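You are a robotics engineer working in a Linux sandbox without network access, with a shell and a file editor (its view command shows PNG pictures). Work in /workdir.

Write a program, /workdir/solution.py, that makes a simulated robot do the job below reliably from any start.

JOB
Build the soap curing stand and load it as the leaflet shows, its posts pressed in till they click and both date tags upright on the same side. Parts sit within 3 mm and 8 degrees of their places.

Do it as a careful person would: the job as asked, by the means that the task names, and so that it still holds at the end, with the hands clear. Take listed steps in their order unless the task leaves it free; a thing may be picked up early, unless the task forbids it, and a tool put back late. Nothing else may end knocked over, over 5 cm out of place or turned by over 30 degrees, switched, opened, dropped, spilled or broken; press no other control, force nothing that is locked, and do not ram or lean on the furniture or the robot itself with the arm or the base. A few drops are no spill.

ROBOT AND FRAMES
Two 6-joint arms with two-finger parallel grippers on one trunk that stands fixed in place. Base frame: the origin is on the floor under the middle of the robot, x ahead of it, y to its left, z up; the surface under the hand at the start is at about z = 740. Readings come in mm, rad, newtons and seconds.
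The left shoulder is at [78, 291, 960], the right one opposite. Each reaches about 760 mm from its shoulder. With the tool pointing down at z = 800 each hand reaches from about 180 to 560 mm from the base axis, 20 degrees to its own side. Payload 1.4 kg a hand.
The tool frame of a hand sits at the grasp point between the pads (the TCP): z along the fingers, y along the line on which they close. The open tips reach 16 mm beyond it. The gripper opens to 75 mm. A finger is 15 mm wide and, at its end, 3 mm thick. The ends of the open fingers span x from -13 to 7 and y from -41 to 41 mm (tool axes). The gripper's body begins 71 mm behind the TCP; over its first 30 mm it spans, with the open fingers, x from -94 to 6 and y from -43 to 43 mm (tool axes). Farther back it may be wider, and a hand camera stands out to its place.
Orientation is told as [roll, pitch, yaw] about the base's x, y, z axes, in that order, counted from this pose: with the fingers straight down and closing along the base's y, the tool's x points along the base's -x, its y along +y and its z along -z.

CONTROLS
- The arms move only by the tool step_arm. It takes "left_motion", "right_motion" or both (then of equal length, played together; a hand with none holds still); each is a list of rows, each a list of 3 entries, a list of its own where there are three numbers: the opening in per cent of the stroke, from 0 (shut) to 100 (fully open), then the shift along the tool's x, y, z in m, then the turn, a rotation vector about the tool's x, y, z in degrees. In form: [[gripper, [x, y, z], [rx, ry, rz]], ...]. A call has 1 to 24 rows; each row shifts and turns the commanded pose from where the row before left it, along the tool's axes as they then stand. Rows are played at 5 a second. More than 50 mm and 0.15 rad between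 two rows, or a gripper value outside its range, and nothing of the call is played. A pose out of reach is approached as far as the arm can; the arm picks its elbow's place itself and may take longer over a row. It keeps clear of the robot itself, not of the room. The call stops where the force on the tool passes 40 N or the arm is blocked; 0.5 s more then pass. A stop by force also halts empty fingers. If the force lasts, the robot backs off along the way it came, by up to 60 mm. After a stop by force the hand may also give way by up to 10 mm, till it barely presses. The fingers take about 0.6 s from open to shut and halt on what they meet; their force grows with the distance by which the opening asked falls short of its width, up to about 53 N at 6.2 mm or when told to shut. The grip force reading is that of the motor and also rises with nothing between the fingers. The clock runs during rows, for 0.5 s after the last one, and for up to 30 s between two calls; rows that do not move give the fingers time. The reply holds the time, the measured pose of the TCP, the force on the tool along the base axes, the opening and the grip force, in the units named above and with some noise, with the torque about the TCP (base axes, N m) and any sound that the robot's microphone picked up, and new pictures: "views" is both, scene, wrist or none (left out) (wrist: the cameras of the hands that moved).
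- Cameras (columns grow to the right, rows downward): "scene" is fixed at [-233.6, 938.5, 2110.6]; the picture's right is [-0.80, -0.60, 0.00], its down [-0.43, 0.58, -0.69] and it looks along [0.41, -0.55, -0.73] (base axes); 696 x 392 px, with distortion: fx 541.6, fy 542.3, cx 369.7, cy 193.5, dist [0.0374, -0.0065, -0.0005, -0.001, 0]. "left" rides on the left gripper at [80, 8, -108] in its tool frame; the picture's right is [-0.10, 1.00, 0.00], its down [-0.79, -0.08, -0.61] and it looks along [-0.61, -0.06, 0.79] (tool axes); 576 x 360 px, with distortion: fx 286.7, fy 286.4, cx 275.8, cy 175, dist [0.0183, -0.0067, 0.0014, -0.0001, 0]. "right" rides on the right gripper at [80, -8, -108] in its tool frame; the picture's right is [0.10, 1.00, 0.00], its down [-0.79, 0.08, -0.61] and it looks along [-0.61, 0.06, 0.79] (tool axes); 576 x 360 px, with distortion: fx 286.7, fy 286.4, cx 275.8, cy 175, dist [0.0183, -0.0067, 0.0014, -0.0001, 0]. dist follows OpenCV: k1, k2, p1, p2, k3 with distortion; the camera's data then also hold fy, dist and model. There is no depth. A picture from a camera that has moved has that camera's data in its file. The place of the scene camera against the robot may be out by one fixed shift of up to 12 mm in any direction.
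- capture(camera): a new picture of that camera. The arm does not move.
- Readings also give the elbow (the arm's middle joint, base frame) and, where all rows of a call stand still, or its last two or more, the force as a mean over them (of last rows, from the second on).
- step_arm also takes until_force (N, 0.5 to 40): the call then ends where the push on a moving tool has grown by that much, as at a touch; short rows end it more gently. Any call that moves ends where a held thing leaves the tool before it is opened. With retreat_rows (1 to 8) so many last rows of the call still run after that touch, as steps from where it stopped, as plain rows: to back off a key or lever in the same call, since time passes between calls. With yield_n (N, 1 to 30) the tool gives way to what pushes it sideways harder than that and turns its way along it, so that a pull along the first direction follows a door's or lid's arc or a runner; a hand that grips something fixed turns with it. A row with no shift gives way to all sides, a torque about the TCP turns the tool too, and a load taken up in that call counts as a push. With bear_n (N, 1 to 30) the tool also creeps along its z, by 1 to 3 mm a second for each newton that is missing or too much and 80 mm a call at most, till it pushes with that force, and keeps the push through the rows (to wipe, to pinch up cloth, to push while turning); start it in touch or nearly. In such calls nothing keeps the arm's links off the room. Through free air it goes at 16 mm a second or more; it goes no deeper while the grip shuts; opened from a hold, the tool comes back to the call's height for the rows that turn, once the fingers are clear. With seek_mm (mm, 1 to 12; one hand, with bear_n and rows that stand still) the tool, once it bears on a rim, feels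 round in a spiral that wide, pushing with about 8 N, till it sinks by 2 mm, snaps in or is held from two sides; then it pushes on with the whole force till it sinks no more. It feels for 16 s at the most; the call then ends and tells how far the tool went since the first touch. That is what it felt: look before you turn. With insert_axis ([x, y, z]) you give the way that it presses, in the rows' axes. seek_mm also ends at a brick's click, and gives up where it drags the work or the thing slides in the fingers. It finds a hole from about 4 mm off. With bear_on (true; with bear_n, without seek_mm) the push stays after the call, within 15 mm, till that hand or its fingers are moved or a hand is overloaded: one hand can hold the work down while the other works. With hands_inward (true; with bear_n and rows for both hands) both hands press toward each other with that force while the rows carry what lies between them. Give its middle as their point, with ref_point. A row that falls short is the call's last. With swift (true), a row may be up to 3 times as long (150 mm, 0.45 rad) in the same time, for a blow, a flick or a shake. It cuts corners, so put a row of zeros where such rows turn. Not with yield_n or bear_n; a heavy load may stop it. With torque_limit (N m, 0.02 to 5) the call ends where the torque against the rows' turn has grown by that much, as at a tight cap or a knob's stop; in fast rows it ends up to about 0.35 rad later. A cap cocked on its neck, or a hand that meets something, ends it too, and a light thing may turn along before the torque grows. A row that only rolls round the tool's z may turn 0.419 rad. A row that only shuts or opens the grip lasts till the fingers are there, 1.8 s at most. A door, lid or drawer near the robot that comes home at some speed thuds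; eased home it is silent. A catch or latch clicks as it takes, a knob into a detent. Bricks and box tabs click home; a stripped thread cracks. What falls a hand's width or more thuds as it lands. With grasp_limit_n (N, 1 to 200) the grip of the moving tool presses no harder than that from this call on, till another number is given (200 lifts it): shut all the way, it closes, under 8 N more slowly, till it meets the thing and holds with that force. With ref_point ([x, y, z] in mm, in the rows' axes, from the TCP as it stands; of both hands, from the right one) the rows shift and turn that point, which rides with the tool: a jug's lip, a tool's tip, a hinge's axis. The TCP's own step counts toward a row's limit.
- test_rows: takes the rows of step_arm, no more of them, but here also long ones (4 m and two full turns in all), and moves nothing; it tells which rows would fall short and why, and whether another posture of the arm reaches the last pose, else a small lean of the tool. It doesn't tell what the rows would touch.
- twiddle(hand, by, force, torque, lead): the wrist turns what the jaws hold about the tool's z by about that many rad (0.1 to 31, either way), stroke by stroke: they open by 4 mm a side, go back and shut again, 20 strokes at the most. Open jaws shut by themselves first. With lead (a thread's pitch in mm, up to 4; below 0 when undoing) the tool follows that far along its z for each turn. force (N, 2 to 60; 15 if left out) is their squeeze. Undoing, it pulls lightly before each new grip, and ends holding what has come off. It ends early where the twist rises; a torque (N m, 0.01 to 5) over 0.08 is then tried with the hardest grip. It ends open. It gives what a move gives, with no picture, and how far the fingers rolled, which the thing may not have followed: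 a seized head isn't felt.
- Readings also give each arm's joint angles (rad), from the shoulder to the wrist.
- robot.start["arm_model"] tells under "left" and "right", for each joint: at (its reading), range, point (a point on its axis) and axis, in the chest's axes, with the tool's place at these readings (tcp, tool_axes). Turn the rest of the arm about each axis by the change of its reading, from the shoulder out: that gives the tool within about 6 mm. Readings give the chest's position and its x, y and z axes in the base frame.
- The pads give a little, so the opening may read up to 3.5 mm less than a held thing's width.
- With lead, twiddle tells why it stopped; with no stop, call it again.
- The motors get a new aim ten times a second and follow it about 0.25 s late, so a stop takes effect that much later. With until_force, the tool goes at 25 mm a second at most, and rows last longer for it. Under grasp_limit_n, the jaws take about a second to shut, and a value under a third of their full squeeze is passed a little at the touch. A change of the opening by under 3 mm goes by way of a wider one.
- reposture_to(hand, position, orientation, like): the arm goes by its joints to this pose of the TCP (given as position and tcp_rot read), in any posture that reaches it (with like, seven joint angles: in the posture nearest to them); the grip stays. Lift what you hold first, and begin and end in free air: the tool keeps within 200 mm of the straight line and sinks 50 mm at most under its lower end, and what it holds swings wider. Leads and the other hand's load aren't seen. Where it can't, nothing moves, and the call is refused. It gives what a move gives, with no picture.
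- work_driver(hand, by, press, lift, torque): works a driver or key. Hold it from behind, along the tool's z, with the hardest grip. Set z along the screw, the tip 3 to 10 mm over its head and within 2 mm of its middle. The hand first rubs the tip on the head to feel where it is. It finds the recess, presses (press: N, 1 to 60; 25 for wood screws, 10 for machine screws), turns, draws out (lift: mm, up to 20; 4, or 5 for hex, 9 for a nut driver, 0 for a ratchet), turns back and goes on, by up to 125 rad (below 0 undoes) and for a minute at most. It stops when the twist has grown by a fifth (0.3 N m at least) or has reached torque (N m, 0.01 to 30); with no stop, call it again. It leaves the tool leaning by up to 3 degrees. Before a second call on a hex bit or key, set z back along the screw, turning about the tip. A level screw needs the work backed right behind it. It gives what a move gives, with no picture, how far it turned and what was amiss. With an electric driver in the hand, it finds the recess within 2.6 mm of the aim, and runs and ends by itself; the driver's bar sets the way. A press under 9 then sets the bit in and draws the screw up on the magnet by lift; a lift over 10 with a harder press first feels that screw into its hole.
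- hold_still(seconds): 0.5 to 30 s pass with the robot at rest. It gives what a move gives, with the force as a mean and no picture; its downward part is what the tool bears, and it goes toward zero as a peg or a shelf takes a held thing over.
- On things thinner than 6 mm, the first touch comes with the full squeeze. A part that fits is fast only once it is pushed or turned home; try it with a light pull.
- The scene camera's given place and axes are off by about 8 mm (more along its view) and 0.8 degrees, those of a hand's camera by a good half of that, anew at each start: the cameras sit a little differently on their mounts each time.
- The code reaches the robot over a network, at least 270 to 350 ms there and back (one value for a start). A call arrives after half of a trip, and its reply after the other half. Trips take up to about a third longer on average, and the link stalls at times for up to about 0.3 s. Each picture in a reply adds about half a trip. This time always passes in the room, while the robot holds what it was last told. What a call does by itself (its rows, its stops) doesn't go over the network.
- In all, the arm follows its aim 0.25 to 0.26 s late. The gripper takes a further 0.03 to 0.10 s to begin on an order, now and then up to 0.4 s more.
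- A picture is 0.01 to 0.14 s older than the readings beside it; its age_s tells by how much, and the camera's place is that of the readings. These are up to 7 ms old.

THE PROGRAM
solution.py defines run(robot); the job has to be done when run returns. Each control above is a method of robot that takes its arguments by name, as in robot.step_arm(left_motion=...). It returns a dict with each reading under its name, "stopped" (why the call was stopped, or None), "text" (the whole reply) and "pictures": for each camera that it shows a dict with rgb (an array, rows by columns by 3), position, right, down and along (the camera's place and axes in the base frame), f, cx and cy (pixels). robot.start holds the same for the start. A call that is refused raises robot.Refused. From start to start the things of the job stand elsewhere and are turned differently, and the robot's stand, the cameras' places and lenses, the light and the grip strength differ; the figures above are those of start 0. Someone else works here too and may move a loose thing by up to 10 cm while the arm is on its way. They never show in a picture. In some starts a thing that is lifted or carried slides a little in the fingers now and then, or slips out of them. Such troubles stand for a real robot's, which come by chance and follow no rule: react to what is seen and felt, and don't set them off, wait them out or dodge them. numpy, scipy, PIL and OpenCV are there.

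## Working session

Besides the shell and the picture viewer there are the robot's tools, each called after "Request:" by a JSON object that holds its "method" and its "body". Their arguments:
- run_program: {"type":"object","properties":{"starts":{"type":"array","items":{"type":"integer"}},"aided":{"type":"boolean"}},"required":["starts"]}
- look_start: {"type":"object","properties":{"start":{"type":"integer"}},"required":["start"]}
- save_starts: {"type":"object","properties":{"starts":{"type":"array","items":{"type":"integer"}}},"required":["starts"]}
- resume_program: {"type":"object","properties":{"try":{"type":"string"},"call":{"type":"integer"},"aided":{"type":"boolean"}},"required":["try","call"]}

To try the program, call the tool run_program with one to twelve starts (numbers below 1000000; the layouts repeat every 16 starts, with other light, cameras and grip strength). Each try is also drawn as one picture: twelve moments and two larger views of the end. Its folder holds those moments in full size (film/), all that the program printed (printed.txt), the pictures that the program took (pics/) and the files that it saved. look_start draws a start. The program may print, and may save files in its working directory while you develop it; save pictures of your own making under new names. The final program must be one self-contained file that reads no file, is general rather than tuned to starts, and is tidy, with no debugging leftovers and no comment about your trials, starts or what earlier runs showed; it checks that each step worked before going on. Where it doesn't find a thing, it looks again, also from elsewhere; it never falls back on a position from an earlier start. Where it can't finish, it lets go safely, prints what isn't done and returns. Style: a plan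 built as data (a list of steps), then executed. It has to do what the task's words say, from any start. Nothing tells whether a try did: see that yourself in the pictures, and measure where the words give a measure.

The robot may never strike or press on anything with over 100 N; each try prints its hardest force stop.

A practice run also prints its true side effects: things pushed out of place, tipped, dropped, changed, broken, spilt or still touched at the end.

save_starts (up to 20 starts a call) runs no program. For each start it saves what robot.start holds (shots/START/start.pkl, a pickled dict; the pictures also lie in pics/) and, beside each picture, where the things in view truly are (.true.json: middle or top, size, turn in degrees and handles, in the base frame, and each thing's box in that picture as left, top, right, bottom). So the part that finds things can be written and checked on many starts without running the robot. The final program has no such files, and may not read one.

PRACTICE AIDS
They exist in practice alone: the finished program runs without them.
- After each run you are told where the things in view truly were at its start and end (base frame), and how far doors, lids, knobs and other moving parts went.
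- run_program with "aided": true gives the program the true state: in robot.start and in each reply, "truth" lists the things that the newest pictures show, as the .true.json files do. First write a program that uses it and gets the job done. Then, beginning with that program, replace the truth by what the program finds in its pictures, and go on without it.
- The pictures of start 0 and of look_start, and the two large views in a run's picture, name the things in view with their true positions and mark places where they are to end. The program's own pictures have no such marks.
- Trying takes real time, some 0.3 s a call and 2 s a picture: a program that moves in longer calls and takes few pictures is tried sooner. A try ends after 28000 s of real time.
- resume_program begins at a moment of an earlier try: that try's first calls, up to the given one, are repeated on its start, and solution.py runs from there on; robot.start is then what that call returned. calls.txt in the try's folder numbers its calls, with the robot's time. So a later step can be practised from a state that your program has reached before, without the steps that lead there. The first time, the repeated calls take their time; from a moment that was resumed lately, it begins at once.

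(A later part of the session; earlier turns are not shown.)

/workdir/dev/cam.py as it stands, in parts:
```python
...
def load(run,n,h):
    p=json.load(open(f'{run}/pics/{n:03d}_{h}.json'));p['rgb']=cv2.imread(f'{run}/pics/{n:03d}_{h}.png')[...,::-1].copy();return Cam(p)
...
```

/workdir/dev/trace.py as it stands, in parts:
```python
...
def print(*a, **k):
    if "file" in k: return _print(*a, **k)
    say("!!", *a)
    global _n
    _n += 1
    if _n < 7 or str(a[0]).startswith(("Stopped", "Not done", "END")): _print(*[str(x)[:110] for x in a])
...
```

```bash
cd /workdir; cat src/60_planner.py
```

```text
# -------------------------------------------------------------------------------- grasps

Grasp = namedtuple("Grasp", "pose width cost")
Move = namedtuple("Move", "cost thing arm grasp askew target seat")
BACK_OFF, RETREAT, LIFT = 58.0, 36.0, 26.0
REGRASP_COST, SWITCH_COST, ASKEW_COST = 3.5, 0.4, 0.09
# Fingers that close askew to a soap by so many degrees turn it square to themselves.
ASKEW = np.array([0, -10, 10, -20, 20, -30, 30, -40, 40])
# Degrees by which a tag leans in its slot, how far it then stays above its place, and the cost.
TAG_TILTS = ((0, 0, 0), (4.5, 0, 0.3), (9, 5, 1.0), (12, 6.5, 2.0))
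# The fingers pass the opening that is asked by so much when they let go.
OVERSHOOT = 7.0
# How far below its origin the foot of a thing is.
FOOT = {"soap": 25, "tag": 20, "post": 53, "deck": 0}
# The points of the hand that may be lowest, as balls in the tool frame. The first two are the fingertips' corners.
HAND_CORNERS = np.array([(7.5, 0, 16, 0), (-7, 0, 16, 0), (-94, 0, -71, 8), (87, 0, -117, 23)])


def fan(closing, angles, width, cost, point, back):
    """Grasps that close along one axis of a thing and come at a point from several angles."""
    for angle in angles:
        approach = carry(turn(closing, angle), X if closing[2] else -Z)
        pose = shift(point - approach * back)
        pose[:3, :3] = np.c_[np.cross(closing, approach), closing, approach]
        yield Grasp(pose, width, cost)


def soap_grasps(closing, cost):
    """Grasps over the middle of a soap, just inside its skin and, for a far reach, at a corner."""
    for pose, width, _ in fan(closing, np.arange(0, 180, 7.5), 2 * SOAP_HALF @ closing, cost, 0 * Z, 0):
        approach = pose[:3, 2]
        skin = max(15, np.min(SOAP_HALF / (abs(approach) + 1e-6)) - 5)
        corner = np.sign(approach.round(1)) * (SOAP_HALF - 9)
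        for back, more in ((13 * approach, 0), (skin * approach, 0.3), (corner + 16 * approach, 1.5)):
            yield Grasp(shift(-back) @ pose, width, cost + more)


def post_grasps(height):
    """Grasps of a post at a height above its middle. Those that keep its foot in view cost less."""
    for grasp in fan(Y, np.arange(-52.5, 53, 7.5), 18, 0, height * Z, 2):
        x, _, z = carry(inverse(grasp.pose), -FOOT["post"] * Z)
        yield grasp._replace(cost=max(0, 18 - np.degrees(np.arctan2(80 - x, 108 + z))) / 8)


def low_grasps(closing, angles, width, point, depth):
    """Grasps of a thing that lies with its x axis upright. The lowest corner of the fingertips is depth below a point."""
    for grasp in fan(closing, angles, width, 1.2, 0 * Z, 0):
        down, tips = np.sign(grasp.pose[0, 2]) * X, carry(grasp.pose, HAND_CORNERS[:2, :3])
        yield grasp._replace(pose=shift(point + depth * down - tips[(tips @ down).argmax()]) @ grasp.pose)


GRASPS = {"soap": [*soap_grasps(X, 0.7), *soap_grasps(Y, 0), *soap_grasps(Z, 0.2)],
          "tag": [grasp for y in (-12, -6, 0, 6, 12) for grasp in fan(X, range(-45, 46, 5), 3, 0, 12 * Z + y * Y, 8)],
          "post": [*post_grasps(28), *post_grasps(12)],
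          "deck": [*fan(Y, np.arange(-52.5, 53, 7.5), 10, 0, 44 * Z, 5), *fan(X, np.arange(-30, 31, 7.5), 50, 0.4, 44 * Z, 5)]}
GRASPS["tag"] += [*low_grasps(Y, (-105, -90, -75, 75, 90, 105), 40, 0 * Z, 1.5),
                  *low_grasps(Y, (-52, -45, -38, 38, 45, 52), 40, 8 * Z, 1.5),
                  *low_grasps(Z, (-15, 0, 15), 40, 0 * Z, 1.5), *low_grasps(-Z, (-15, 0, 15), 40, 0 * Z, 1.5)]
GRASPS["post"] += low_grasps(Y, np.outer((-1, 1), np.arange(37.5, 136, 7.5)).ravel(), 18, 16 * Z, 6.5)
GRASPS["deck"] += [Grasp(turn(Z, 180) @ pose, *rest) for pose, *rest in GRASPS["deck"]]
SYMMETRIES = {"soap": [np.eye(4)] + [turn(axis, 180) for axis in (X, Y, Z)], "tag": [np.eye(4), turn(Z, 180)],
              "post": [turn(Z, yaw) for yaw in range(0, 360, 10)], "deck": [np.eye(4)]}


def opening_for(width, askew):
    """An opening that just lets the fingers pass a thing, which may stand askew to them."""
    return min(STROKE, width + 10 + 1.3 * abs(askew))


def release_for(width):
    """An opening that just frees a thing."""
    return min(STROKE, width + (5 if width < 6 else 8))


def entries(kind, goal):
    """The poses in which a thing may be let go in its seat, and what they cost.

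    A tag may be left leaning in the top of its slot, from where it drops home.
    """
    if kind != "tag":
        return [(goal, 0)]
    return [(goal @ shift(-10 * Z) @ turn(Y, side * tilt) @ shift((10 + rise) * Z), cost)
            for tilt, rise, cost in TAG_TILTS for side in {1, -1 if tilt else 1}]


def cheapest(moves):
    return min(filter(None, moves), key=lambda move: move.cost, default=None)


def backed(tools, distance):
    """Tool poses moved back and up from grasps."""
    tools = tools.copy()
    tools[..., :3, 3] += distance * unit(Z - tools[..., :3, 2])
    return tools


def swung(pose, yaw):
    """A pose turned about the vertical through its origin."""
    return moved(pose, np.r_[0, 0, 0, 0, 0, np.radians(yaw)])


def approach_poses(tools, back=BACK_OFF):
    """Tool poses of grasps, and on the ways to them and up from them."""
    return np.stack([tools, backed(tools, back / 2), backed(tools, back), shift(LIFT * Z) @ tools])


class Choices:
    """What it costs each arm to take or leave a thing with each grasp, at several resting poses.

    Reach is worked out for all of them at once, the room round the hand only by check.
    """

    def __init__(self, arms, table, kind, poses, grasps):
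        self.arms, self.kind, self.poses = arms, kind, np.array(poses)
        self.grasps = grasps
        self.copies = np.array(SYMMETRIES[kind])[:, None] @ np.array([grasp.pose for grasp in self.grasps])
        self.costs = np.full((len(poses), len(arms)) + self.copies.shape[:2], np.inf, np.float32)
        self.checked = set()
        upward = np.einsum("pi,sgij->psgj", self.poses[:, 2, :3], self.copies[:, :, :3, :3])
        row, copy, grasp = np.nonzero((upward[..., 2] < -0.48) & (abs(upward[..., 1]) < 0.5))
        tools = self.poses[row] @ self.copies[copy, grasp]
        corners = HAND_CORNERS[:, :3] @ np.swapaxes(tools[:, :3, :3], 1, 2) + tools[:, None, :3, 3]
        above = (corners[..., 2] - HAND_CORNERS[:, 3] - table.ground(corners) + (kind == "tag") * np.array([5, 5, 0, 0])).min(1)
        lean = np.degrees(np.arctan2(-tools[:, 2, 0], -tools[:, 2, 2]))
        cost = np.array([each.cost for each in self.grasps])[grasp] + abs(lean - 18) / 90 + abs(tools[:, 2, 1]) + (abs(lean) > 56)
        for number, arm in enumerate(arms):
            room = arm.solve(tools)[1]
            self.costs[row, number, copy, grasp] = np.where((room > 0) & (above > 2),
                                                            cost + (1 - room / 30).clip(0) ** 2, np.inf)

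    def check(self, row, obstacles, real=None, askew=0, leaving=False):
        """Strikes out the grasps at one pose for which there is no room. real is the thing as it stands."""
        self.checked.add(row)
        itself = Obstacles([real or Thing(self.kind, "", self.poses[row])])
        widths = np.array([grasp.width for grasp in self.grasps])
        self.costs[row, ..., widths + bool(askew) * (10 + 0.7 * abs(askew)) > STROKE] = np.inf
        if askew:
            pads = (self.poses[row] @ self.copies @ (0, 0, 14, 1))[..., :3]
            self.costs[row, :, itself.gaps(pads) > -3] = np.inf
        for (arm, costs), width in itertools.product(zip(self.arms, self.costs[row]), set(widths)):
            some = np.isfinite(costs) & (widths == width)
            if some.any():
                joints, room = arm.solve(approach_poses(self.poses[row] @ self.copies[some],
                                                        RETREAT if leaving else BACK_OFF))
                balls = hand_balls(release_for(width) + OVERSHOOT if leaving else opening_for(width, askew))
                gap = obstacles.clearance(arm, joints.reshape(-1, 6), balls).reshape(room.shape).min(0)
                own = itself.clearance(arm, joints[:3].reshape(-1, 6), balls).reshape(3, -1).min(0)
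                costs[some] += np.where((room.min(0) > -3) & (gap > 2 * (not leaving)) & (own > 1.5), (1.5 - gap / 6).clip(0), np.inf)

    def shun(self, failures):
        """Makes grasps dearer that are like those which have failed, given as arms and tool poses."""
        for arm, tool in failures:
            rows = np.nonzero(norm(self.poses[:, :3, 3] - tool[:3, 3]) < 60)[0]
            likeness = np.einsum("pij,sgjk,ik->psg", self.poses[rows, :3, :3], self.copies[..., :3, :3], tool[:3, :3])
            if arm in self.arms:
                self.costs[rows, self.arms.index(arm)] += 0.8 * np.exp(12 * (likeness - 3))

    def best(self):
        """Rows of poses by columns of arm and grasp, whichever way round the thing is taken."""
        return self.costs.min(2).reshape(len(self.poses), -1)

    def choice(self, row, column):
        """The arm, the grasp, and the symmetry by which it fits the pose."""
        number, grasp = divmod(column, len(self.grasps))
        return self.arms[number], self.grasps[grasp], SYMMETRIES[self.kind][self.costs[row, number, :, grasp].argmin()]


class Planner:
    """Finds how to take one thing to a goal, if need be by setting it down on the way."""

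    def __init__(self, arms, table, thing, others):
        self.table, self.thing = table, thing
        self.obstacles = Obstacles(others, table.fixtures + table.holders)
        self.holder = next((arm for arm in arms if arm.load is thing), None)
        self.askew = ASKEW if thing.kind == "soap" and not self.holder else ASKEW[:1]
        if self.holder:
            self.arms, self.grasps = [self.holder], [Grasp(inverse(self.holder.hold), self.holder.span, 0)]
            self.source = self.choices([thing.pose])
            self.source.costs[:], self.source.costs[0, 0, 0, 0], self.source.checked = np.inf, 0, {0}
        else:
            self.arms, self.grasps = arms, GRASPS[thing.kind]
            self.source = self.choices([swung(thing.pose, askew) for askew in self.askew])
            self.source.check(0, self.obstacles)

    def choices(self, poses):
        choices = Choices(self.arms, self.table, self.thing.kind, poses, self.grasps)
        choices.shun(self.thing.failures)
        return choices

    def resting_poses(self, anyhow=False):
        """Poses in which the thing could be set down, on the freest spots of table and mat.

        With anyhow it is set down just as it is held, and left to topple.
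        """
        table, thing = self.table, self.thing
        stances = STANCES[thing.kind][thing.kind == "post":]
        if anyhow:
            stance = shift(-thing.position) @ thing.pose
            stances = [(stance, 4 - carry(stance, surface_points(thing))[:, 2].min(), 360)]
        if thing.kind == "deck":
            spots = [thing.position] + [table.origin + (x, y, 0) for x in (-150, -138) for y in (-25, 0, 25)]
            return [level(np.r_[spot[:2], MAT_Z], yaw) for spot in spots for yaw in (0, 180)]
        grid = floor_plan(table.origin[:2] + (TABLE_X[0], -TABLE_Y), (540, 1200), 15, MAT_Z + 14).reshape(-1, 3)
        raised_things = Obstacles(self.obstacles.things, table.holders + table.fixtures[2:])
        free = np.minimum(raised_things.gaps(grid, far=110.0), table.inside(grid, TABLE_X, TABLE_Y) + 10)
        distance = np.min([norm((grid - arm.chain.shoulder)[:, :2]) for arm in self.arms], 0)
        free[(abs(table.inside(grid, MAT_X, MAT_Y)) < 42) | (distance > 620) | (free < 40) | (grid[:, 0] < 270)] = 0
        free[table.inside(grid, TABLE_X, TABLE_Y) < 70] = 0
        poses = []
        while free.max() > 0 and len(poses) < 1300:
            spot = grid[free.argmax()]
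            free[norm(grid - spot) < 50] = 0
            for stance, height, _ in stances:
                poses += [level(np.r_[spot[:2], table.ground(spot) + height], yaw) @ stance
                          for yaw in range(0, 180 if thing.kind == "soap" else 360, 15)]
        return poses

    def check_stop(self, stops, row):
        """Strikes out a resting pose, or grasps at it, if other things are too near."""
        points = carry(stops.poses[row], surface_points(self.thing))
        points[:, 2] = np.maximum(points[:, 2], MAT_Z + 8)
        if self.obstacles.gaps(points).min() < 9:
            stops.costs[row] = np.inf
        stops.check(row, self.obstacles)

    def move_aside(self, places=(), anyhow=False):
        """The cheapest move that sets the thing down well away from some places, or None."""
        poses = [pose for pose in self.resting_poses(anyhow)
                 if all(norm(pose[:3, 3] - place) > 190 for place in places)]
        if not poses:
            return None
        stops = self.choices(poses)
        extra = norm(stops.poses[:, :3, 3] - self.thing.position) / 400 + (abs(stops.poses[:, 2, 2]) < 0.5)
        while True:
            totals = stops.best() + self.source.best()[0] + extra[:, None]
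            row, column = np.unravel_index(totals.argmin(), totals.shape)
            if not np.isfinite(totals.min()):
                return None
            if row in stops.checked:
                return self.joined(0, stops, row, column, totals.min())
            self.check_stop(stops, row)

    def drag_nearer(self):
        """A move that draws a soap towards a shoulder with the shut fingertips on its top, or None."""
        thing, moves = self.thing, []
        if thing.kind != "soap" or abs(thing.pose[2, :3]).max() < 0.98:
            return None
        spots = carry(thing.pose, CORNERS * (SOAP_HALF - 8)) + 8 * Z
        spots = spots[spots[:, 2].argsort()[4:]]
        for arm, turned, length in itertools.product(self.arms, range(-60, 61, 15), (35, 60)):
            facing = heading(thing.position - arm.chain.shoulder)
            way = carry(turn(Z, facing + turned), -length * X)
            swept = carry(thing.pose, surface_points(thing)) + np.linspace(way / 3, way + 25 * unit(way), 4)[:, None]
            swept[..., 2] = np.maximum(swept[..., 2], thing.position[2] + 3)
            if self.obstacles.gaps(swept).min() < 4 or self.table.inside(swept, TABLE_X, TABLE_Y).min() < 10:
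                continue
            tools = np.array([hand_pose(spot, facing + yaw, lean) @ shift(-FINGERTIP - Z) for spot in spots
                              for yaw in range(-45, 46, 15) for lean in (15, 30, 42, 51, 60)])
            poses = np.concatenate([approach_poses(tools)[:3], [shift(way * part) @ tools for part in (0.5, 1)]])
            joints, room = arm.solve(poses)
            gaps = self.obstacles.clearance(arm, joints.reshape(-1, 6), hand_balls(0)).reshape(room.shape).min(0)
            worth = np.minimum(gaps - 2, room.min(0)) + 2 * tools[:, 2, 2] ** 2
            if worth.max() > 0:
                grasp = Grasp(inverse(thing.pose) @ tools[worth.argmax()], 0, 0)
                cost = -worth.max() - length * np.cos(np.radians(turned)) / 4
                moves.append(Move(cost, thing, arm, grasp, 0, shift(way) @ thing.pose, None))
        return cheapest(moves)

    def joined(self, first, stops, row, column, cost):
        arm, grasp, taken = self.source.choice(first, column)
        target = stops.poses[row] @ stops.choice(row, column)[2] @ inverse(taken)
        return Move(cost, self.thing, arm, grasp._replace(pose=taken @ grasp.pose), self.askew[first], target, None)

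    def is_taken(self, goal):
        """Whether a loose thing lies where this one is to go."""
        loose = [other for other in self.obstacles.things if not other.seat and other.kind != "base"]
        return bool(loose) and Obstacles(loose).gaps(carry(goal, surface_points(self.thing))).min() < 1

    def move_to(self, seat, goal, active, direct):
        """The first move of the cheapest way to a seat whose pose is the goal, or None."""
        if self.is_taken(goal):
            return None
        moves = [(self.move_into(seat, pose, active, direct), cost) for pose, cost in entries(seat.kind, goal)]
        return cheapest(move._replace(cost=move.cost + cost) for move, cost in moves if move)

    def move_into(self, seat, goal, active, direct):
        """The same for one pose in the seat. Stops on the way are checked only once they are chosen.

        A tag can't go in held by its rims: the opening fingers would tip the soaps beside it.
        """
        stops = self.choices([goal] + ([] if direct else self.resting_poses()))
        if seat.kind == "tag":
            stops.costs[0, ..., [grasp.width > 6 for grasp in stops.grasps]] = np.inf
        stops.check(0, self.obstacles, leaving=True)
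        tall = (stops.poses[:, 2, 3] > MAT_Z + 27) * (self.thing.kind == "soap") * 0.7
        switch = np.repeat([SWITCH_COST * (arm is not active) for arm in self.arms], len(stops.grasps))
        costs = stops.best()
        while True:
            rest = np.r_[0, np.full(len(costs) - 1, np.inf)]
            for _ in range(0 if direct else 3):
                by_grasp = (costs + rest[:, None]).min(0)
                rest[1:] = (REGRASP_COST + tall + (costs + by_grasp).min(1))[1:]
            by_grasp = (costs + rest[:, None]).min(0)
            totals = self.source.best() + by_grasp + switch + ASKEW_COST * abs(self.askew)[:, None]
            first, column = np.unravel_index(totals.argmin(), totals.shape)
            if not np.isfinite(totals.min()):
                return None
            if first not in self.source.checked:
                self.source.check(first, self.obstacles, self.thing, self.askew[first])
                continue
            rows = [(costs[:, column] + rest).argmin()]
            while rows[-1] and len(rows) < 5:
                rows.append((costs[:, (costs[rows[-1]] + by_grasp).argmin()] + rest).argmin())
            if stops.checked.issuperset(rows):
                move = self.joined(first, stops, rows[0], column, totals.min())
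                return move._replace(seat=None if rows[0] else seat)
            for row in set(rows) - stops.checked:
                self.check_stop(stops, row)
                costs[row] = stops.costs[row].min(1).ravel()
```

```bash
cd /workdir; cat src/70_scene.py; cat dev/x_drop.py dev/trace.py dev/spy.py; ls runs
```

```text
# ----------------------------------------------------------------- knowing where things are

Seat = namedtuple("Seat", "kind colour tray offset")
STOCK = {("soap", "honey"): 3, ("soap", "rose"): 3, ("soap", "clay"): 3, ("soap", "charcoal"): 3,
         ("tag", "blue"): 1, ("tag", "orange"): 1, ("post", "wood"): 4}
# Hand poses for the survey: x and y from the base (y to the arm's own side), z, yaw, lean and roll.
SURVEY = ((-200, 120, 990, -10, 0, 0), (-120, 230, 930, -75, 10, 0), (-190, 40, 920, -15, 35, 10),
          (-110, -60, 950, 65, 0, 0), (-150, 150, 925, -20, -15, -12), (-230, 100, 940, -40, 25, -15),
          (-200, 400, 1000, 0, 0, 0), (-60, 250, 1000, 45, 0, 0), (-60, 430, 980, -45, 5, 0),
          (-170, 200, 1000, 70, 0, 0))
IN_VIEW = np.array([-23.0, 0.0, 174.0])


def best_fit(pictures, thing, starts, prior, reaches, others):
    """The best of the fits from several starting poses; the first one wins a near tie."""
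    fits = [fit_edges(pictures, thing, start, prior, reaches, others) for start in starts]
    return max(fits, key=lambda fit: merit(fit) * (1.15 if fit is fits[0] else 1))


def has_shifted(known, seen):
    """Whether a tray is seen farther from its known pose than the cameras can be off."""
    return norm((seen - known)[:2, 3]) > 4 or abs(heading(inverse(known)[:3, :3] @ seen[:3, 0])) > 1.2


def tipped(pose):
    """Poses of a thing that has stayed as it was, or has tipped to one side."""
    return [pose] + [shift(way * sideways) @ moved(pose, np.r_[0, 0, 0, np.cross(Z, way) * np.radians(tilt)])
                     for way in spokes(4) @ pose[:3, :3].T for tilt, sideways in ((25, 7), (48, 10), (70, 10))]


class Scene:
    """Both arms and all that is known about the table."""

    def __init__(self, robot, seats):
        self.arms = [Arm(robot, "right", -1), Arm(robot, "left", 1)]
        self.seats, self.active = seats, self.arms[1]
        self.table, self.trays, self.things, self.lost = None, {}, [], []
        self.pressed, self.margin = set(), 22

    def others(self, thing):
        return [other for other in self.things if other is not thing]

    def holder(self, thing):
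        return next((arm for arm in self.arms if arm.load is thing), None)

    def obstacles(self, but=None):
        if self.table is None:
            return Obstacles([], [(shift((500, 0, TABLE_Z)), (800, 1200, 6)), PLATFORM])
        return Obstacles(self.others(but), self.table.fixtures + self.table.holders)

    def seat_pose(self, seat):
        return self.trays[seat.tray].pose @ shift(seat.offset)

    def travel(self, arm, joints):
        """Takes a hand to joint readings over a free way, once the other hand is parked."""
        if arm is not self.active:
            self.park(self.active)
            self.active = arm
        way = np.vstack([arm.joints, route(arm, joints, self.obstacles(arm.load), self.margin)])
        if arm.play(way[1:]):
            self.margin += 12
            reached = norm(way - arm.joints).argmin()
            arm.play(way[max(0, reached - 3):reached + 1][::-1])
            raise Trouble("the arm was stopped on its way")

    def go(self, arm, pose):
        joints, room = arm.solve(pose)
        if room < -9:
            raise Trouble("a place is out of reach")
        self.travel(arm, joints)

    def park(self, arm):
        self.travel(arm, arm.chain.solve(hand_pose((250, arm.side * 440, 1020), arm.side * 25, 12))[0])

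    def first_sight(self):
        """Looks from above till base and deck are seen."""
        for side, x, y in ((0, 300, -150), (0, 260, -50), (0, 350, -240), (1, 300, 0), (0, 380, -120), (1, 260, 80)):
            arm = self.arms[side]
            arm.opening = 0
            self.go(arm, hand_pose((x, y, 1010)))
            picture = arm.look()
            trays = spot_trays(picture)
            if trays:
                return picture, trays
        raise Trouble("base and deck were not found")

    def survey(self):
        """Looks over the table with both hands, calibrates the arms and finds all parts."""
        self.active.opening = 0
        picture, trays = self.first_sight()
        pictures = [picture]
        sightings = [sighting(picture, tray, fit) for tray, fit in zip(trays, sight_trays(picture, trays))]
        calibrate(self.arms, trays, sightings)
        for arm in self.arms:
            for x, y, z, yaw, lean, roll in SURVEY:
                wish, home = np.r_[trays[0].position[:2] + (x, arm.side * y), z], (330, arm.side * 200, 940)
                poses = [hand_pose(at, arm.side * yaw, lean, arm.side * roll) for at in np.linspace(wish, home, 11)]
                for pose in [pose for pose in poses if arm.solve(pose)[1] > 3][:1]:
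                    self.go(arm, pose)
                    pictures.append(arm.look())
                    sightings += [sighting(pictures[-1], tray, fit)
                                  for tray, fit in zip(trays, sight_trays(pictures[-1], trays))
                                  if share(fit) > 0.6 and fit.support > 90]
                    calibrate(self.arms, trays, sightings)
            arm.fingertip = find_fingertip([picture for picture in pictures if picture.arm is arm])
            calibrate(self.arms, trays, sightings)
        for picture in pictures:
            picture.update()
        for tray in trays:
            face_slot(tray, pictures)
        self.table, self.things = Table(pictures, trays[0]), list(trays)
        self.trays = {tray.kind: tray for tray in trays}
        search = Search(pictures, self.table, self.table.origin, 700)
        posts, bar = search.find_posts(self.things)
        self.things += posts
        self.table.holders += [bar] if posts else []
        self.lost = [Thing(kind, colour, shift(self.table.origin)) for (kind, colour), count in STOCK.items()
                     for _ in range(count - len(posts) * (kind == "post"))]
        self.pick_out(search, fallen=False)
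        for thing in self.things[2:]:
            thing.pose = refit(pictures, thing, spread((5, 5, 3), (5, 5, 8)), (4, 3, 2, 2), self.things).pose
            if thing.kind == "tag":
                stand = level(np.r_[thing.position[:2], MAT_Z + 8], heading(thing.pose[:3, 0]))
                self.table.holders.append((stand, np.array([13.0, 19.0, 8.0])))

    def pick_out(self, search, fallen=True):
        """Takes those of the lost things into stock that a search shows."""
        for tray in [thing for thing in self.lost if thing.kind in TRAY_TOP]:
            others = [thing for thing in self.things if not thing.seat]
            for found in search.find(tray.kind, tray.colour, 1, others, fallen):
                turns = [found.pose @ turn(Z, yaw) for yaw in (0, 180)]
                self.restore(tray, min(turns, key=lambda pose: apart(pose, tray.pose)[1]))
        for kind, colour in STOCK:
            wanted = [thing for thing in self.lost if (thing.kind, thing.colour) == (kind, colour)]
            if wanted:
                hints = [tipped(thing.pose) for thing in wanted if fallen]
                for found, thing in zip(search.find(kind, colour, len(wanted), self.things, fallen, hints), wanted):
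                    self.restore(thing, found.pose)

    def restore(self, thing, pose):
        """Notes where a lost thing has been found."""
        self.lost.remove(thing)
        self.things.append(thing)
        self.note_pose(thing, pose)

    def note_pose(self, thing, pose):
        """Notes where a resting thing is, and whether that is in one of its seats."""
        if thing.kind == "base":
            pose = level(np.r_[pose[:2, 3], MAT_Z], heading(pose[:3, 0]))
        self.carry_along(thing, pose @ inverse(thing.pose))
        thing.seat = next((seat for seat in self.seats if self.sits(thing, seat)), None)
        if thing.seat:
            self.snap(thing, thing.seat)

    def snap(self, thing, seat):
        """Notes that a thing which is about in a seat has just the seat's pose."""
        goals = [self.seat_pose(seat) @ turned for turned in SYMMETRIES[thing.kind]]
        self.carry_along(thing, min(goals, key=lambda goal: apart(goal, thing.pose)[1]) @ inverse(thing.pose))

    def carry_along(self, thing, step):
        """Notes that a thing has moved, with all that sits in it."""
        thing.pose = step @ thing.pose
        for other in self.things:
            if other.seat and other.seat.tray == thing.kind:
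                self.carry_along(other, step)

    def sits(self, thing, seat, goal=None):
        """Whether a thing sits in a seat. A post only counts once it has been pressed in."""
        if seat[:2] != (thing.kind, thing.colour) or thing.kind == "post" and seat not in self.pressed:
            return False
        goal = self.seat_pose(seat) if goal is None else goal
        angle = min(apart(goal @ turned, thing.pose)[1] for turned in SYMMETRIES[thing.kind])
        return norm(thing.position - goal[:3, 3]) < 5.5 and angle < (1.7 if thing.kind == "deck" else 9)

    def mislay(self, thing):
        """Notes that a thing isn't where it was thought to be."""
        thing.seat = None
        self.things.remove(thing)
        self.lost.append(thing)

    def look_at(self, place, count, rise=0):
        """Pictures of a place, from viewpoints as far apart as can be reached."""
        pictures, obstacles, balls, views = [], self.obstacles(), hand_balls(STROKE), []
        for arm in self.arms:
            facing = heading(place - arm.chain.shoulder)
            tools = np.array([hand_pose(place, facing + yaw, lean) @ shift(-IN_VIEW * stretch - rise * Z)
                              for yaw in range(-90, 91, 15) for lean in (-10, 5, 20, 35) for stretch in (1, 1.4)])
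            joints, room = arm.solve(tools)
            good = (room > 8) & (tools[:, 2, 3] > 885) & (obstacles.clearance(arm, joints, balls, 30.0) > 25)
            views += [(arm, tool, unit((tool @ arm.eye)[:3, 3] - place)) for tool in tools[good]]

        def worth(view):
            arm, tool, direction = view
            novelty = min([norm(direction - unit(picture.pose[:3, 3] - place)) for picture in pictures] + [0.6])
            return novelty - 0.25 * (arm is not self.active) - norm(tool[:3, 3] - place) / 900 + 0.3 * direction[2]

        for _ in range(count if views else 0):
            arm, tool, _ = max(views, key=worth)
            arm.opening = 0
            self.go(arm, tool)
            pictures.append(arm.look())
        return pictures

    def take_stock(self, pictures):
        """Refits the things that the pictures show well and returns them. Notes those that have gone.

        What sits under the deck or in a lost tray is left as it is known.
        """
        seen, deck = [], self.trays["deck"]
        for thing in sorted(self.things + self.lost, key=lambda thing: thing.kind not in TRAY_TOP):
            tray = thing.seat and self.trays[thing.seat.tray]
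            if self.holder(thing) or tray in self.lost or tray and deck.seat and deck not in (thing, tray):
                continue
            near = [picture for picture in pictures if norm(picture.pose[:3, 3] - thing.position) < 430]
            fit = refit(near, thing, spread(3, 2), (5, 4, 3, 2), self.things)
            if fit.samples < (200 if thing.kind == "base" else 50):
                continue
            seen.append(thing)
            if thing in self.lost:
                if share(fit) > SURE[thing.kind] + 0.04 * (thing.kind == "soap"):
                    self.restore(thing, fit.pose)
                    thing.vouched = True
            elif self.has_gone(thing, fit, near):
                self.mislay(thing)
            elif share(fit) > SURE[thing.kind] and (thing.kind != "base" or has_shifted(thing.pose, fit.pose)):
                self.note_pose(thing, fit.pose)
        return seen

    def has_gone(self, thing, fit, pictures):
        """Whether a thing has left its place. One that sits in a seat keeps its colour there when it tips."""
        if thing.seat and thing.kind != "post":
            return share(fit) < 0.35
        pale = thing.kind != "base" and filling(pictures, thing, self.others(thing)) < 0.7
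        return share(fit) < (0.35 if pale else 0.12 if thing.kind == "post" else 0.24)

    def inspect(self, things):
        """Looks at things till each has been seen well."""
        for _ in range(3):
            if things:
                seen = self.take_stock(self.look_at(np.mean([thing.position for thing in things], 0), 2))
                things = [thing for thing in things if thing not in seen]

    def find_lost(self):
        """Looks for lost things where they were last, then all over the table."""
        places = [self.table.origin + (x, y, 20) for y in (-440, -220, 0, 220, 440) for x in (-130, 90)]
        tried = []
        while self.lost and places:
            fresh = [thing for thing in self.lost if thing not in tried]
            places.sort(key=lambda place: -norm(place - self.lost[0].position))
            place = np.r_[fresh[0].position[:2], self.floor_under(fresh[0]) + 20] if fresh else places.pop()
            tried += fresh[:1]
            pictures = self.look_at(place, 3, 20 if fresh else 40)
            self.take_stock(pictures)
            self.pick_out(Search(pictures, self.table, place, 200, self.trays["deck"].position[2] + 110))
        if self.lost:
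            raise Trouble("not found: " + ", ".join(thing.name for thing in self.lost))

    def floor_under(self, thing):
        """The height of what a thing would fall on."""
        deck = self.trays["deck"]
        return deck.position[2] if deck.covers(thing.position, 0) else MAT_Z

    def doubt(self, thing):
        """Has a thing looked for anew which one picture doesn't show, unless several have just shown it."""
        if not thing.vouched:
            self.mislay(thing)
            raise Trouble(f"the {thing.name} is not seen in its place")

    def confirm(self, picture, thing):
        """Finds a resting thing in a close picture. Raises Trouble if it isn't about where it was."""
        steps = [(0, 0)] + [(x, y) for x in (-12, 0, 12) for y in (-12, 0, 12) if x or y]
        starts = [shift((x, y, 0)) @ thing.pose for x, y in steps]
        near = [other for other in self.others(thing) if norm(other.position - thing.position) < 260]
        fit = best_fit([picture], thing, starts, spread((8, 8, 2), (1.5, 1.5, 6)), (10, 7, 5, 3, 2, 2), near)
        if share(fit) > 0.36 and fit.support > 14:
            thing.pose = fit.pose
        else:
            self.doubt(thing)
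        return fit

    def sight_tray(self, picture, tray, start):
        """The tray's pose as this picture has it, or None if it shows too little of it."""
        others, prior, reaches = self.others(tray), spread((3, 3, 2.5), 0.6), (8, 6, 4, 3, 2, 2)
        fit = fit_edges([picture], tray, start, prior, reaches, others)
        if share(fit) < 0.5 and fit.samples > 60:
            starts = [shift((x, y, 0)) @ start for x in (0, -10, 10) for y in (0, -10, 10)]
            wide = best_fit([picture], tray, starts, spread((6, 6, 2.5), (0.6, 0.6, 3)), (12, 10) + reaches, others)
            fit = wide if share(wide) > max(0.5, share(fit) + 0.12) else fit
            if share(wide) < 0.33:
                self.doubt(tray)
        return fit.pose if share(fit) > 0.4 and fit.samples > 14 else None


DROP_KINDS = ("post", "tag")
_call = Spy.__getattr__
def _dropping(s, name):
    call = _call(s, name)
    def injected(**k):
        for arm in JOB.scene.arms if name == "step_arm" else ():
            rows = k.get(arm.name + "_motion", [])
            if arm.load and arm.load.kind in DROP_KINDS and len(rows) > 11 and not hasattr(arm.load, "fell"):
                arm.load.fell = True
                cut = [list(r) for r in rows[:5 + s.n % 6]]
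                for r in cut[-2:]: r[0] = (arm.span + 10) / .75
                say("TEST drop", arm.load.name); call(**{arm.name + "_motion": cut})
                return call(**{arm.name + "_motion": [[0, [0, 0, 0], [0, 0, 0]]]})
        return call(**k)
    return injected
Spy.__getattr__ = _dropping
PLAN = [PLAN[1], PLAN[2], PLAN[3], PLAN[5]]


_run = run
_print = print
def print(*a, **k):
    if "file" in k: return _print(*a, **k)
    say("!!", *a)
    global _n
    _n += 1
    if _n < 7 or str(a[0]).startswith(("Stopped", "Not done", "END")): _print(*[str(x)[:110] for x in a])
_n = 0
STATE = open("state.pkl", "wb") if LOG else None
D = np.array([1, 1, 1, 57.3, 57.3, 57.3])
def lean_of(M): return int(np.degrees(np.arctan2(-M[2, 0], -M[2, 2])))
def snap(tag):
    sc = JOB.scene
    pickle.dump((SPY.n, tag, [a.error for a in sc.arms], [(t.kind, t.colour, t.pose, t.seat and tuple(t.seat)) for t in sc.things],
                 [(a.name, a.hold) for a in sc.arms if a.load], sc.table and dict(sc.table.__dict__)), STATE); STATE.flush()
def wrap(cls, name, before=None, after=None):
    old = getattr(cls, name)
    def new(self, *a, **k):
        keep = before(self, *a, **k) if before else None
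        r = old(self, *a, **k)
        if after: after(self, keep, r, *a, **k)
        return r
    setattr(cls, name, new)
def _init(self, keep, r, *a):
    global JOB
    JOB = self
wrap(Job, "__init__", None, _init)
def _move(s):
    m = s.move; snap("move")
    say("MOVE", m.thing.name, m.thing.position, m.arm.name, "w%d lean %d>%d askew %s cost %.1f" % (m.grasp.width, lean_of(m.thing.pose @ m.grasp.pose), lean_of(m.target @ m.grasp.pose), m.askew, m.cost), "SEAT" if m.seat else "STAGE", m.target[:3, 3])
wrap(Handling, "carry_out", _move)
wrap(Scene, "survey", None, lambda s, k, r: (snap("survey"), say("SURVEY", [(t.name, t.position.round().tolist()) for t in s.things], "lost", [t.name for t in s.lost])))
wrap(Scene, "confirm", lambda s, p, t: (snap("confirm " + t.name), t.pose)[1], lambda s, k, r, p, t: say("  confirm", t.name, step_between(k, t.pose) * D, "share %.2f n%d" % (share(r), r.samples)))
wrap(Scene, "sight_tray", lambda s, p, t, st: (snap("tray"), t.pose)[1], lambda s, k, r, p, t, st: say("  tray", None if r is None else step_between(k, r) * D))
wrap(Handling, "sight_load", lambda s, p: (snap("load"), p.tool @ s.arm.hold)[1], lambda s, k, r, p: say("  load", step_between(k, r.pose) * D, "share %.2f n%d" % (share(r), r.samples), "rel", step_between(s.target, s.thing.pose) * D))
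wrap(Handling, "sink", None, lambda s, k, r, h: say("  sunk to %.0f" % h, step_between(s.target, s.arm.pose @ s.arm.hold) * D))
wrap(Handling, "push_home", None, lambda s, k, r: say("  HOME" if r else "  PECK", s.thing.name, "%.1f" % s.height(), s.arm.heard))
wrap(Scene, "mislay", lambda s, t: (snap("mislay"), say("  MISLAY", t.name, t.position)))
wrap(Scene, "take_stock", lambda s, p: (snap("stock"), {t: t.pose for t in s.things + s.lost})[1], lambda s, k, r, p: say("  STOCK", [(t.name[:6], "S" if t.seat else "L" if t in s.lost else round(float(apart(k[t], t.pose)[0]))) for t in r]))
wrap(Scene, "pick_out", lambda s, *a, **kw: (snap("search"), list(s.lost))[1], lambda s, k, r, *a, **kw: say("  FOUND", [(t.name, t.position.round().tolist(), t.pose[2, :3].round(2).tolist(), bool(t.seat)) for t in k if t not in s.lost], "lost", [t.name for t in s.lost]))
_refit = refit
def run(robot):
    global SPY
    SPY = Spy(robot)
    try: _run(SPY)
    except Exception: say(traceback.format_exc()); _print(traceback.format_exc()[-250:])
    snap("end"); print("END calls %d cpu %.0f troubles %d seated %d" % (SPY.n, time.process_time(), _n, sum(bool(t.seat) for t in JOB.scene.things)))


import pickle, time, os, traceback
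np.set_printoptions(precision=1, suppress=True, linewidth=200)
cv2.setNumThreads(1)
LOG = open("log.txt", "w") if os.path.basename(os.path.dirname(os.getcwd())) == "runs" else None


def say(*a):
    print(*a, file=LOG, flush=True)


def packed(r):
    r = dict(r); r["pictures"] = {h: {**p, "rgb": cv2.imencode(".png", np.asarray(p["rgb"], np.uint8))[1]} for h, p in r.get("pictures", {}).items()}
    return r


class Spy:
    def __init__(s, robot):
        s.r = robot; s.start = robot.start; s.Refused = robot.Refused; s.n = 0; s.t0 = time.time(); s.truth = None
        s.f = open("log.pkl", "wb"); pickle.dump(packed(s.start), s.f)

    def __getattr__(s, name):
        def call(**k):
            r = getattr(s.r, name)(**k); s.n += 1; pickle.dump((name, k, packed(r)), s.f); s.f.flush()
            if r.get("truth"): s.truth = r["truth"]
            if name != "capture":
                h = "left" if "left_motion" in k else "right"
                say("   #%d t%.0f/%.0f/%.0f %s n%d" % (s.n, r["time_s"], time.time() - s.t0, time.process_time(), h[0], len(k.get(h + "_motion", []))),
                    " ".join("%s=%s" % (a[:5], b) for a, b in k.items() if "motion" not in a),
                    np.array(r[h + "_position"]), "F", np.array(r[h + "_contact_force"]), "w", r[h + "_gripper_width"], r[h + "_finger_force"], (r["stopped"] or "")[:110], r.get("heard") or "")
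            else: say("   #%d picture %s" % (s.n, k["camera"]))
            return r
        return call
002_start3
003_start0
004_start7
005_start0
005_start11
005_start14
005_start7
006_start7
007_start12
007_start13
007_start14
007_start15
007_start2
007_start3
007_start5
007_start6
007_start8
007_start9
008_start0
008_start10
008_start7
009_start0
009_start1
009_start11
009_start3
009_start5
009_start7
010_start0
011_start0
012_start5
013_start5
014_start1
014_start12
014_start15
014_start2
014_start5
014_start9
015_start5
016_start0
016_start11
016_start6
016_start7
017_start3
017_start4
017_start9
018_start15
019_start0
019_start7
```

```bash
cd /workdir/runs; grep -H "HOME post" */log.txt | awk '{$1=$1};1' | cut -c1-110 | awk '{k=($0 ~ /snap/)?"snap":"nosnap"; c[k]++; if(k=="nosnap") print} END{for(i in c) print i, c[i]}'; grep -B25 -A3 "HOME post" 019_start7/log.txt | head -150 | cut -c1-200
```

```text
014_start9/log.txt: HOME post -0.5
019_start7/log.txt: HOME post 2.1
snap 38
nosnap 2
   #141 t369/331/91 l n24  [524.8  52.6 878.8] F [-3.3  5.1  0. ] w 16.4 53.9  
   #142 t370/332/91 l n3  [523.1  42.8 851.4] F [0.3 0.4 1. ] w 16.4 53.9  
   #143 picture left
  load [ 0.5  0.3  0.2 -0.   0.5 -0. ] share 0.40 n17 rel [-0.4  0.4 28.2 -0.8  0.3  0.3]
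  tray [-0.5 -0.9  0.   0.1 -0.   0. ]
   #144 t372/334/91 l n3  [522.5  42.1 840.2] F [-2.2  4.   1.2] w 16.4 54.3  
   #145 t373/335/91 l n1  [522.9  42.6 840.1] F [ 0.4 -3.   2.8] w 16.4 54.2  
   #146 t374/337/91 l n1  [523.2  40.  837.8] F [ 1.9 -3.1 -1. ] w 16.4 53.4  
   #147 t375/338/91 l n1  [523.1  40.9 838.1] F [ 0.9 -0.5 -1. ] w 16.4 53.6  
   #148 t377/340/91 l n3  [522.8  40.  830.9] F [-1.2  0.6  1.2] w 16.4 53.9  
  sunk to 7 [ 0.3 -1.7  7.8 -0.8 -0.   0.1]
   #149 t378/341/91 l n2  [522.8  40.  827.6] F [-0.2  0.2  2.4] w 16.4 53.6  
  sunk to 2 [ 0.2 -1.5  4.4 -0.6 -0.1  0.2]
   #150 t379/343/91 l n2  [523.4  40.4 826.6] F [-2.9  1.6  3.9] w 16.4 54.5  
  sunk to -3 [ 0.9 -0.7  3.6  0.2 -0.7  0.2]
   #151 picture left
  load [ 0.9  0.6  0.4  0.1  0.3 -0. ] share 0.53 n14 rel [ 0.3 -0.1  3.4  0.2 -0.6  0.3]
  tray [-0.   0.8 -0.2 -0.   0.   0.1]
   #152 t381/345/91 l n2  [523.4  40.4 825.1] F [-4.3  1.7  8. ] w 16.4 54.4  
  sunk to -9 [ 0.6 -1.9  2.9  1.4 -1.7 -0. ]
   #153 picture left
  load [ 0.7  0.5  0.5 -0.3  0.8  0. ] share 0.36 n14 rel [ 0.1 -1.4  2.9  1.4 -1.7  0.1]
  tray [-0.1  0.7 -0.4 -0.1  0.   0.2]
   #154 t382/348/91 l n2  [524.3  41.3 823.7] F [-4.6  1.2  8.8] w 16.4 53.7  
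  sunk to -15 [ 1.9 -0.4  2.1  2.5 -2.7  0.1]
  HOME post 2.1 
   #155 t384/350/91 l n5  [525.4  41.9 827.6] F [ 3.  -4.4  0. ] w 16.4 53.9  
  sunk to 0 [ 3.  -0.4  5.8  1.2 -1.9  0.3]
   #156 t386/351/91 l n1  [523.7  40.5 822. ] F [ 1.2 -1.9  0.5] w 26.4 0.1  
--
  sunk to -3 [-0.7  0.1  0.4 -0.1  0.  -0.1]
   #170 t424/384/100 l n1  [398.5 111.6 766.9] F [-0.2 -1.   0. ] w 26.2 0.1  
   #171 t425/385/100 l n5  [400.4 114.9 799.2] F [ 0.1 -0.5 -1.2] w 26.2 0.1  
   #172 picture left
  confirm post [-1.5 -2.5 -0.2  0.1 -0.1  0.3] share 0.90 n57
MOVE post [406.8 111.7 755.2] right w18 lean 37>-52 askew 0 cost 4.0 SEAT [ 517.2 -286.2  805. ]
   #173 t439/401/107 l n22  [ 253.6  442.  1020.3] F [0.5 0.5 0.3] w 26.2 0.0  
   #174 t444/403/107 r n19  [388.9  73.6 820.4] F [-2.2 -2.2 -0.6] w 40.0 0.0  
   #175 picture right
  confirm post [-4.3  2.6  1.2  0.4 -0.2  0.2] share 0.87 n71
   #176 t447/406/108 r n12 until=18 [391.   96.5 766.2] F [-1.9 -1.2  1.4] w 40.0 0.0  
   #177 t448/408/108 r n1 grasp=50 [391.   97.4 766. ] F [ 0.1 -0.3  1.5] w 16.3 54.1  
   #178 t450/409/108 r n4  [391.1  97.1 790.4] F [ 2.7  3.2 -2.1] w 16.3 54.0  
   #179 t456/414/108 r n24  [ 523.7 -275.2  914.6] F [-2.6 -1.  -0.3] w 16.3 53.9  
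   #180 t457/415/108 r n4  [ 511.5 -280.5  845.2] F [-1.4  0.5  0.2] w 16.3 53.6  
   #181 picture right
  load [-0.2  0.3  0.1 -0.5 -0.3 -0. ] share 0.60 n17 rel [-0.3  1.4 27.8  0.3  0.  -0. ]
  tray [ 0.1  0.3  0.8 -0.2  0.   0.2]
   #182 t459/417/108 r n3  [ 512.8 -281.1  832.7] F [-4.6 -2.6  0.2] w 16.3 53.5  
   #183 t461/418/108 r n3  [ 513.1 -281.2  824.7] F [-3.8 -1.6  0.9] w 16.3 54.4  
  sunk to 7 [ 0.3 -0.3  6.   0.1  0.2 -0.3]
   #184 t462/419/108 r n2  [ 513.3 -281.2  821. ] F [-2.5 -1.8  2.3] w 16.3 53.4  
  sunk to 2 [ 0.5 -0.3  2.3  0.   0.2 -0.3]
   #185 t463/421/108 r n2  [ 513.6 -281.8  819. ] F [-2.9 -1.3  4. ] w 16.3 53.8  snap
  sunk to -3 [ 0.9 -1.   0.4 -0.4  0.1 -0. ]
  HOME post 0.4 snap
   #186 t464/422/108 r n1  [ 513.8 -281.5  817.4] F [-1.  -1.3  2.2] w 26.6 0.1  
   #187 t466/423/108 r n5  [ 511.4 -267.3  846.2] F [ 0.7  0.7 -1.8] w 26.6 0.0  
   #188 picture right
--
   #204 picture left
  confirm post [-2.4 -3.   0.8 -0.1  0.   0.2] share 0.91 n56
MOVE post [376.3 186.3 754.9] right w18 lean 38>-52 askew 0 cost 4.1 SEAT [ 449.2 -285.8  805. ]
   #205 t520/473/125 l n22  [ 252.8  441.  1019.5] F [-0.7 -0.3 -2.2] w 26.3 0.0  
   #206 t525/477/125 r n22  [359.  150.6 822.1] F [-1.9 -1.9  0.3] w 40.6 0.0  
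   #207 picture right
  confirm post [-2.2  4.1  1.7  0.2 -0.1  0. ] share 0.84 n69
   #208 t529/479/125 r n12 until=18 [362.6 172.6 769.1] F [1.6 0.7 0.3] w 40.6 0.0  
   #209 t530/480/125 r n1 grasp=50 [362.5 172.5 768.4] F [ 0.1 -1.4  0.9] w 16.2 53.9  
   #210 t532/482/125 r n4  [362.3 172.2 790.2] F [ 0.5 -0.3 -2.4] w 16.2 54.2  
   #211 t538/486/125 r n24  [ 372.4 -269.2  955.9] F [ 2.   2.1 -0.5] w 16.2 53.8  
   #212 t540/488/125 r n7  [ 438.5 -279.9  843.4] F [-2.1 -1.1  1.2] w 16.2 53.5  
   #213 picture right
  load [-0.8  1.3 -0.4 -0.4 -0.3 -0. ] share 0.55 n17 rel [-1.6  2.  27.8  0.9  0.  -0.4]
  tray [ 3.7  1.3  2.   0.1  0.  -0.2]
   #214 t542/490/125 r n3  [ 444.2 -278.9  833.8] F [-1.9 -0.4  0.8] w 16.2 54.3  
   #215 t543/490/125 r n1  [ 444.2 -279.7  833.2] F [-0.1  0.1 -0.7] w 16.2 54.2  
   #216 t544/491/125 r n1  [ 443.5 -280.3  832.8] F [ 0.8  1.1 -0.5] w 16.2 54.1  
   #217 t545/492/125 r n1  [ 443.8 -279.9  833.2] F [ 0.  -0.1 -1.2] w 16.2 54.0  
   #218 t546/493/125 r n3  [ 443.6 -279.5  826. ] F [-1.3 -0.2  1.5] w 16.2 53.7  
  sunk to 7 [ 0.2 -0.   8.5 -0.3  0.2  0.1]
   #219 t547/494/125 r n2  [ 443.8 -280.2  821.6] F [-1.4 -1.1  1.5] w 16.2 53.7  
  sunk to 2 [ 0.5 -0.7  4.1 -0.5  0.   0. ]
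   #220 t549/495/125 r n2  [ 443.7 -279.6  817. ] F [-1.5 -1.9  1.2] w 16.2 53.9  snap
  sunk to -3 [ 0.5 -0.1 -0.5 -0.5 -0.   0.1]
  HOME post -0.5 snap
   #221 t550/496/125 r n1  [ 443.8 -280.3  816.3] F [ 0.8  0.8 -0.4] w 26.4 0.0  
   #222 t552/497/125 r n5  [ 435.5 -265.7  847. ] F [-1.  -2.3 -0.5] w 26.4 0.1  
   #223 picture right
```

```bash
cd /workdir/runs; grep -B32 -A6 "HOME post -0.5 *$" 014_start9/log.txt | cut -c1-200; grep -h -A12 "snap" 017_start9/log.txt | head -5; python - <<'E'
import pickle
f=open('/workdir/runs/017_start9/log.pkl','rb'); pickle.load(f)
while True:
    try: n,k,r=pickle.load(f)
    except EOFError: break
    if r.get('heard'): print(n,r['heard'], '|', [l for l in r['text'].split('\n') if 'snap' in l or 'heard' in l])
E
```

```text
!! Trying again: the post is not where it was
   #488 t954/1604/112 r n10  [ 324.8 -354.6  964.3] F [-2.3  0.8 -0.9] w 0.0 39.4  
   #489 picture right
   #490 t960/1611/112 r n24  [ 312.7 -380.6  955.7] F [-3.4  0.1 -1.1] w 0.0 39.8  
   #491 t962/1612/112 r n3  [ 318.1 -379.2  955.6] F [ 1.6 -0.8  0.9] w 0.0 38.9  
   #492 picture right
   #493 t967/1619/112 r n17  [ 245.6 -305.5  941.9] F [0.7 0.7 0.9] w 0.0 39.0  
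   #494 picture right
  STOCK [('honey ', 1), ('honey ', 2), ('orange', 1), ('post', 'L')]
  FOUND [('post', [433.0, -271.0, 764.0], [-0.96, 0.01, 0.28], False)] lost []
MOVE post [ 432.8 -271.   764.4] right w18 lean 28>-45 askew 0 cost 1.9 SEAT [ 549.8 -233.8  805. ]
   #495 t973/1629/115 r n11  [ 426.8 -229.5  828.9] F [-2.4 -1.3  0.1] w 40.2 0.1  
   #496 picture right
  confirm post [ 1.5  1.8  0.2 -0.2 -0.   0.3] share 0.50 n64
   #497 t977/1633/115 r n12 until=18 [ 429.1 -242.   771. ] F [-1.2 -0.5  0.9] w 40.2 0.1  
   #498 t978/1636/115 r n1 grasp=50 [ 428.9 -242.   771. ] F [-0.9  0.3  2.2] w 17.0 51.3  
   #499 t980/1640/115 r n4  [ 428.9 -242.   794.2] F [ 0.6  0.8 -1.3] w 17.0 50.6  
   #500 t985/1650/115 r n21  [ 550.7 -241.1  870. ] F [-1.4  0.3  1.4] w 16.6 51.3  
   #501 picture right
  load [-0.5 -1.3 -0.3  0.4 -0.2  0. ] share 0.83 n12 rel [-0.8 -3.2 28.9 -0.4 -0.5 -0.1]
  tray [ 2.1 -0.3 -0.   0.  -0.   0.1] 
   #502 t987/1655/115 r n3  [ 552.9 -238.2  855.4] F [-2.3  2.   1.1] w 16.6 50.9  
   #503 t988/1660/115 r n3  [ 552.7 -238.2  847.7] F [-1.7  1.3  1.3] w 16.6 51.3  
  sunk to 7 [-0.5  0.   7.2  0.4  0.1  0.1]
   #504 t990/1663/115 r n2  [ 552.6 -237.9  843.2] F [-2.3  1.8  0.2] w 16.6 51.2  
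  sunk to 2 [-0.5  0.3  2.7  0.4  0.1  0.2]
   #505 t991/1666/115 r n2  [ 552.9 -236.7  842.1] F [-1.1 -0.4  3.8] w 16.6 50.8  
  sunk to -3 [-0.1  2.   1.6  1.2 -0.   0.3]
   #506 t992/1670/115 r n2  [ 553.4 -236.4  841.3] F [-2.5 -3.8  7.3] w 16.6 51.1  
  sunk to -9 [ 0.7  3.   0.7  2.2 -0.4  0.4]
   #507 t993/1673/115 r n2  [ 554.4 -235.2  840.1] F [-3.2 -4.3 10.5] w 16.6 51.2  
  sunk to -15 [ 2.2  4.9 -0.5  3.4 -1.1  0.4]
  HOME post -0.5 
   #508 t995/1678/115 r n4  [ 555.1 -234.4  843.1] F [ 3.  -0.2 -0.1] w 16.6 51.2  
  sunk to -2 [ 2.8  5.2  2.5  2.5 -1.1  0.5]
   #509 t996/1680/115 r n1 grasp=5 [ 554.9 -234.5  843. ] F [ 3.7 -1.5  1.6] w 17.5 8.4  
   #510 t998/1683/115 r n1  [ 554.3 -236.1  839.5] F [ 1.4 -0.8 -0.5] w 26.5 0.0  
   #511 t999/1685/115 r n5 grasp=50 [ 548.8 -248.2  869.3] F [ 0.9  0.1 -2.6] w 26.5 0.0  
   #512 picture right
   #257 t496/460/48 l n2  [616.2  91.3 822. ] F [-2.4  1.1  9.8] w 16.7 50.4  snap
  sunk to -9 [-1.2  0.5 -0.7 -0.1 -0.4  0.1]
  HOME post -0.7 snap
   #258 t497/465/48 l n2  [616.6  91.  823.2] F [-5.6  0.8  0.5] w 16.7 51.3  
  sunk to -3 [-0.8  0.2  0.5 -0.1 -0.4 -0. ]
step_arm snap | ['heard: snap']
step_arm snap | ['heard: snap']
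step_arm snap | ['heard: snap']
step_arm snap | ['heard: snap']
```

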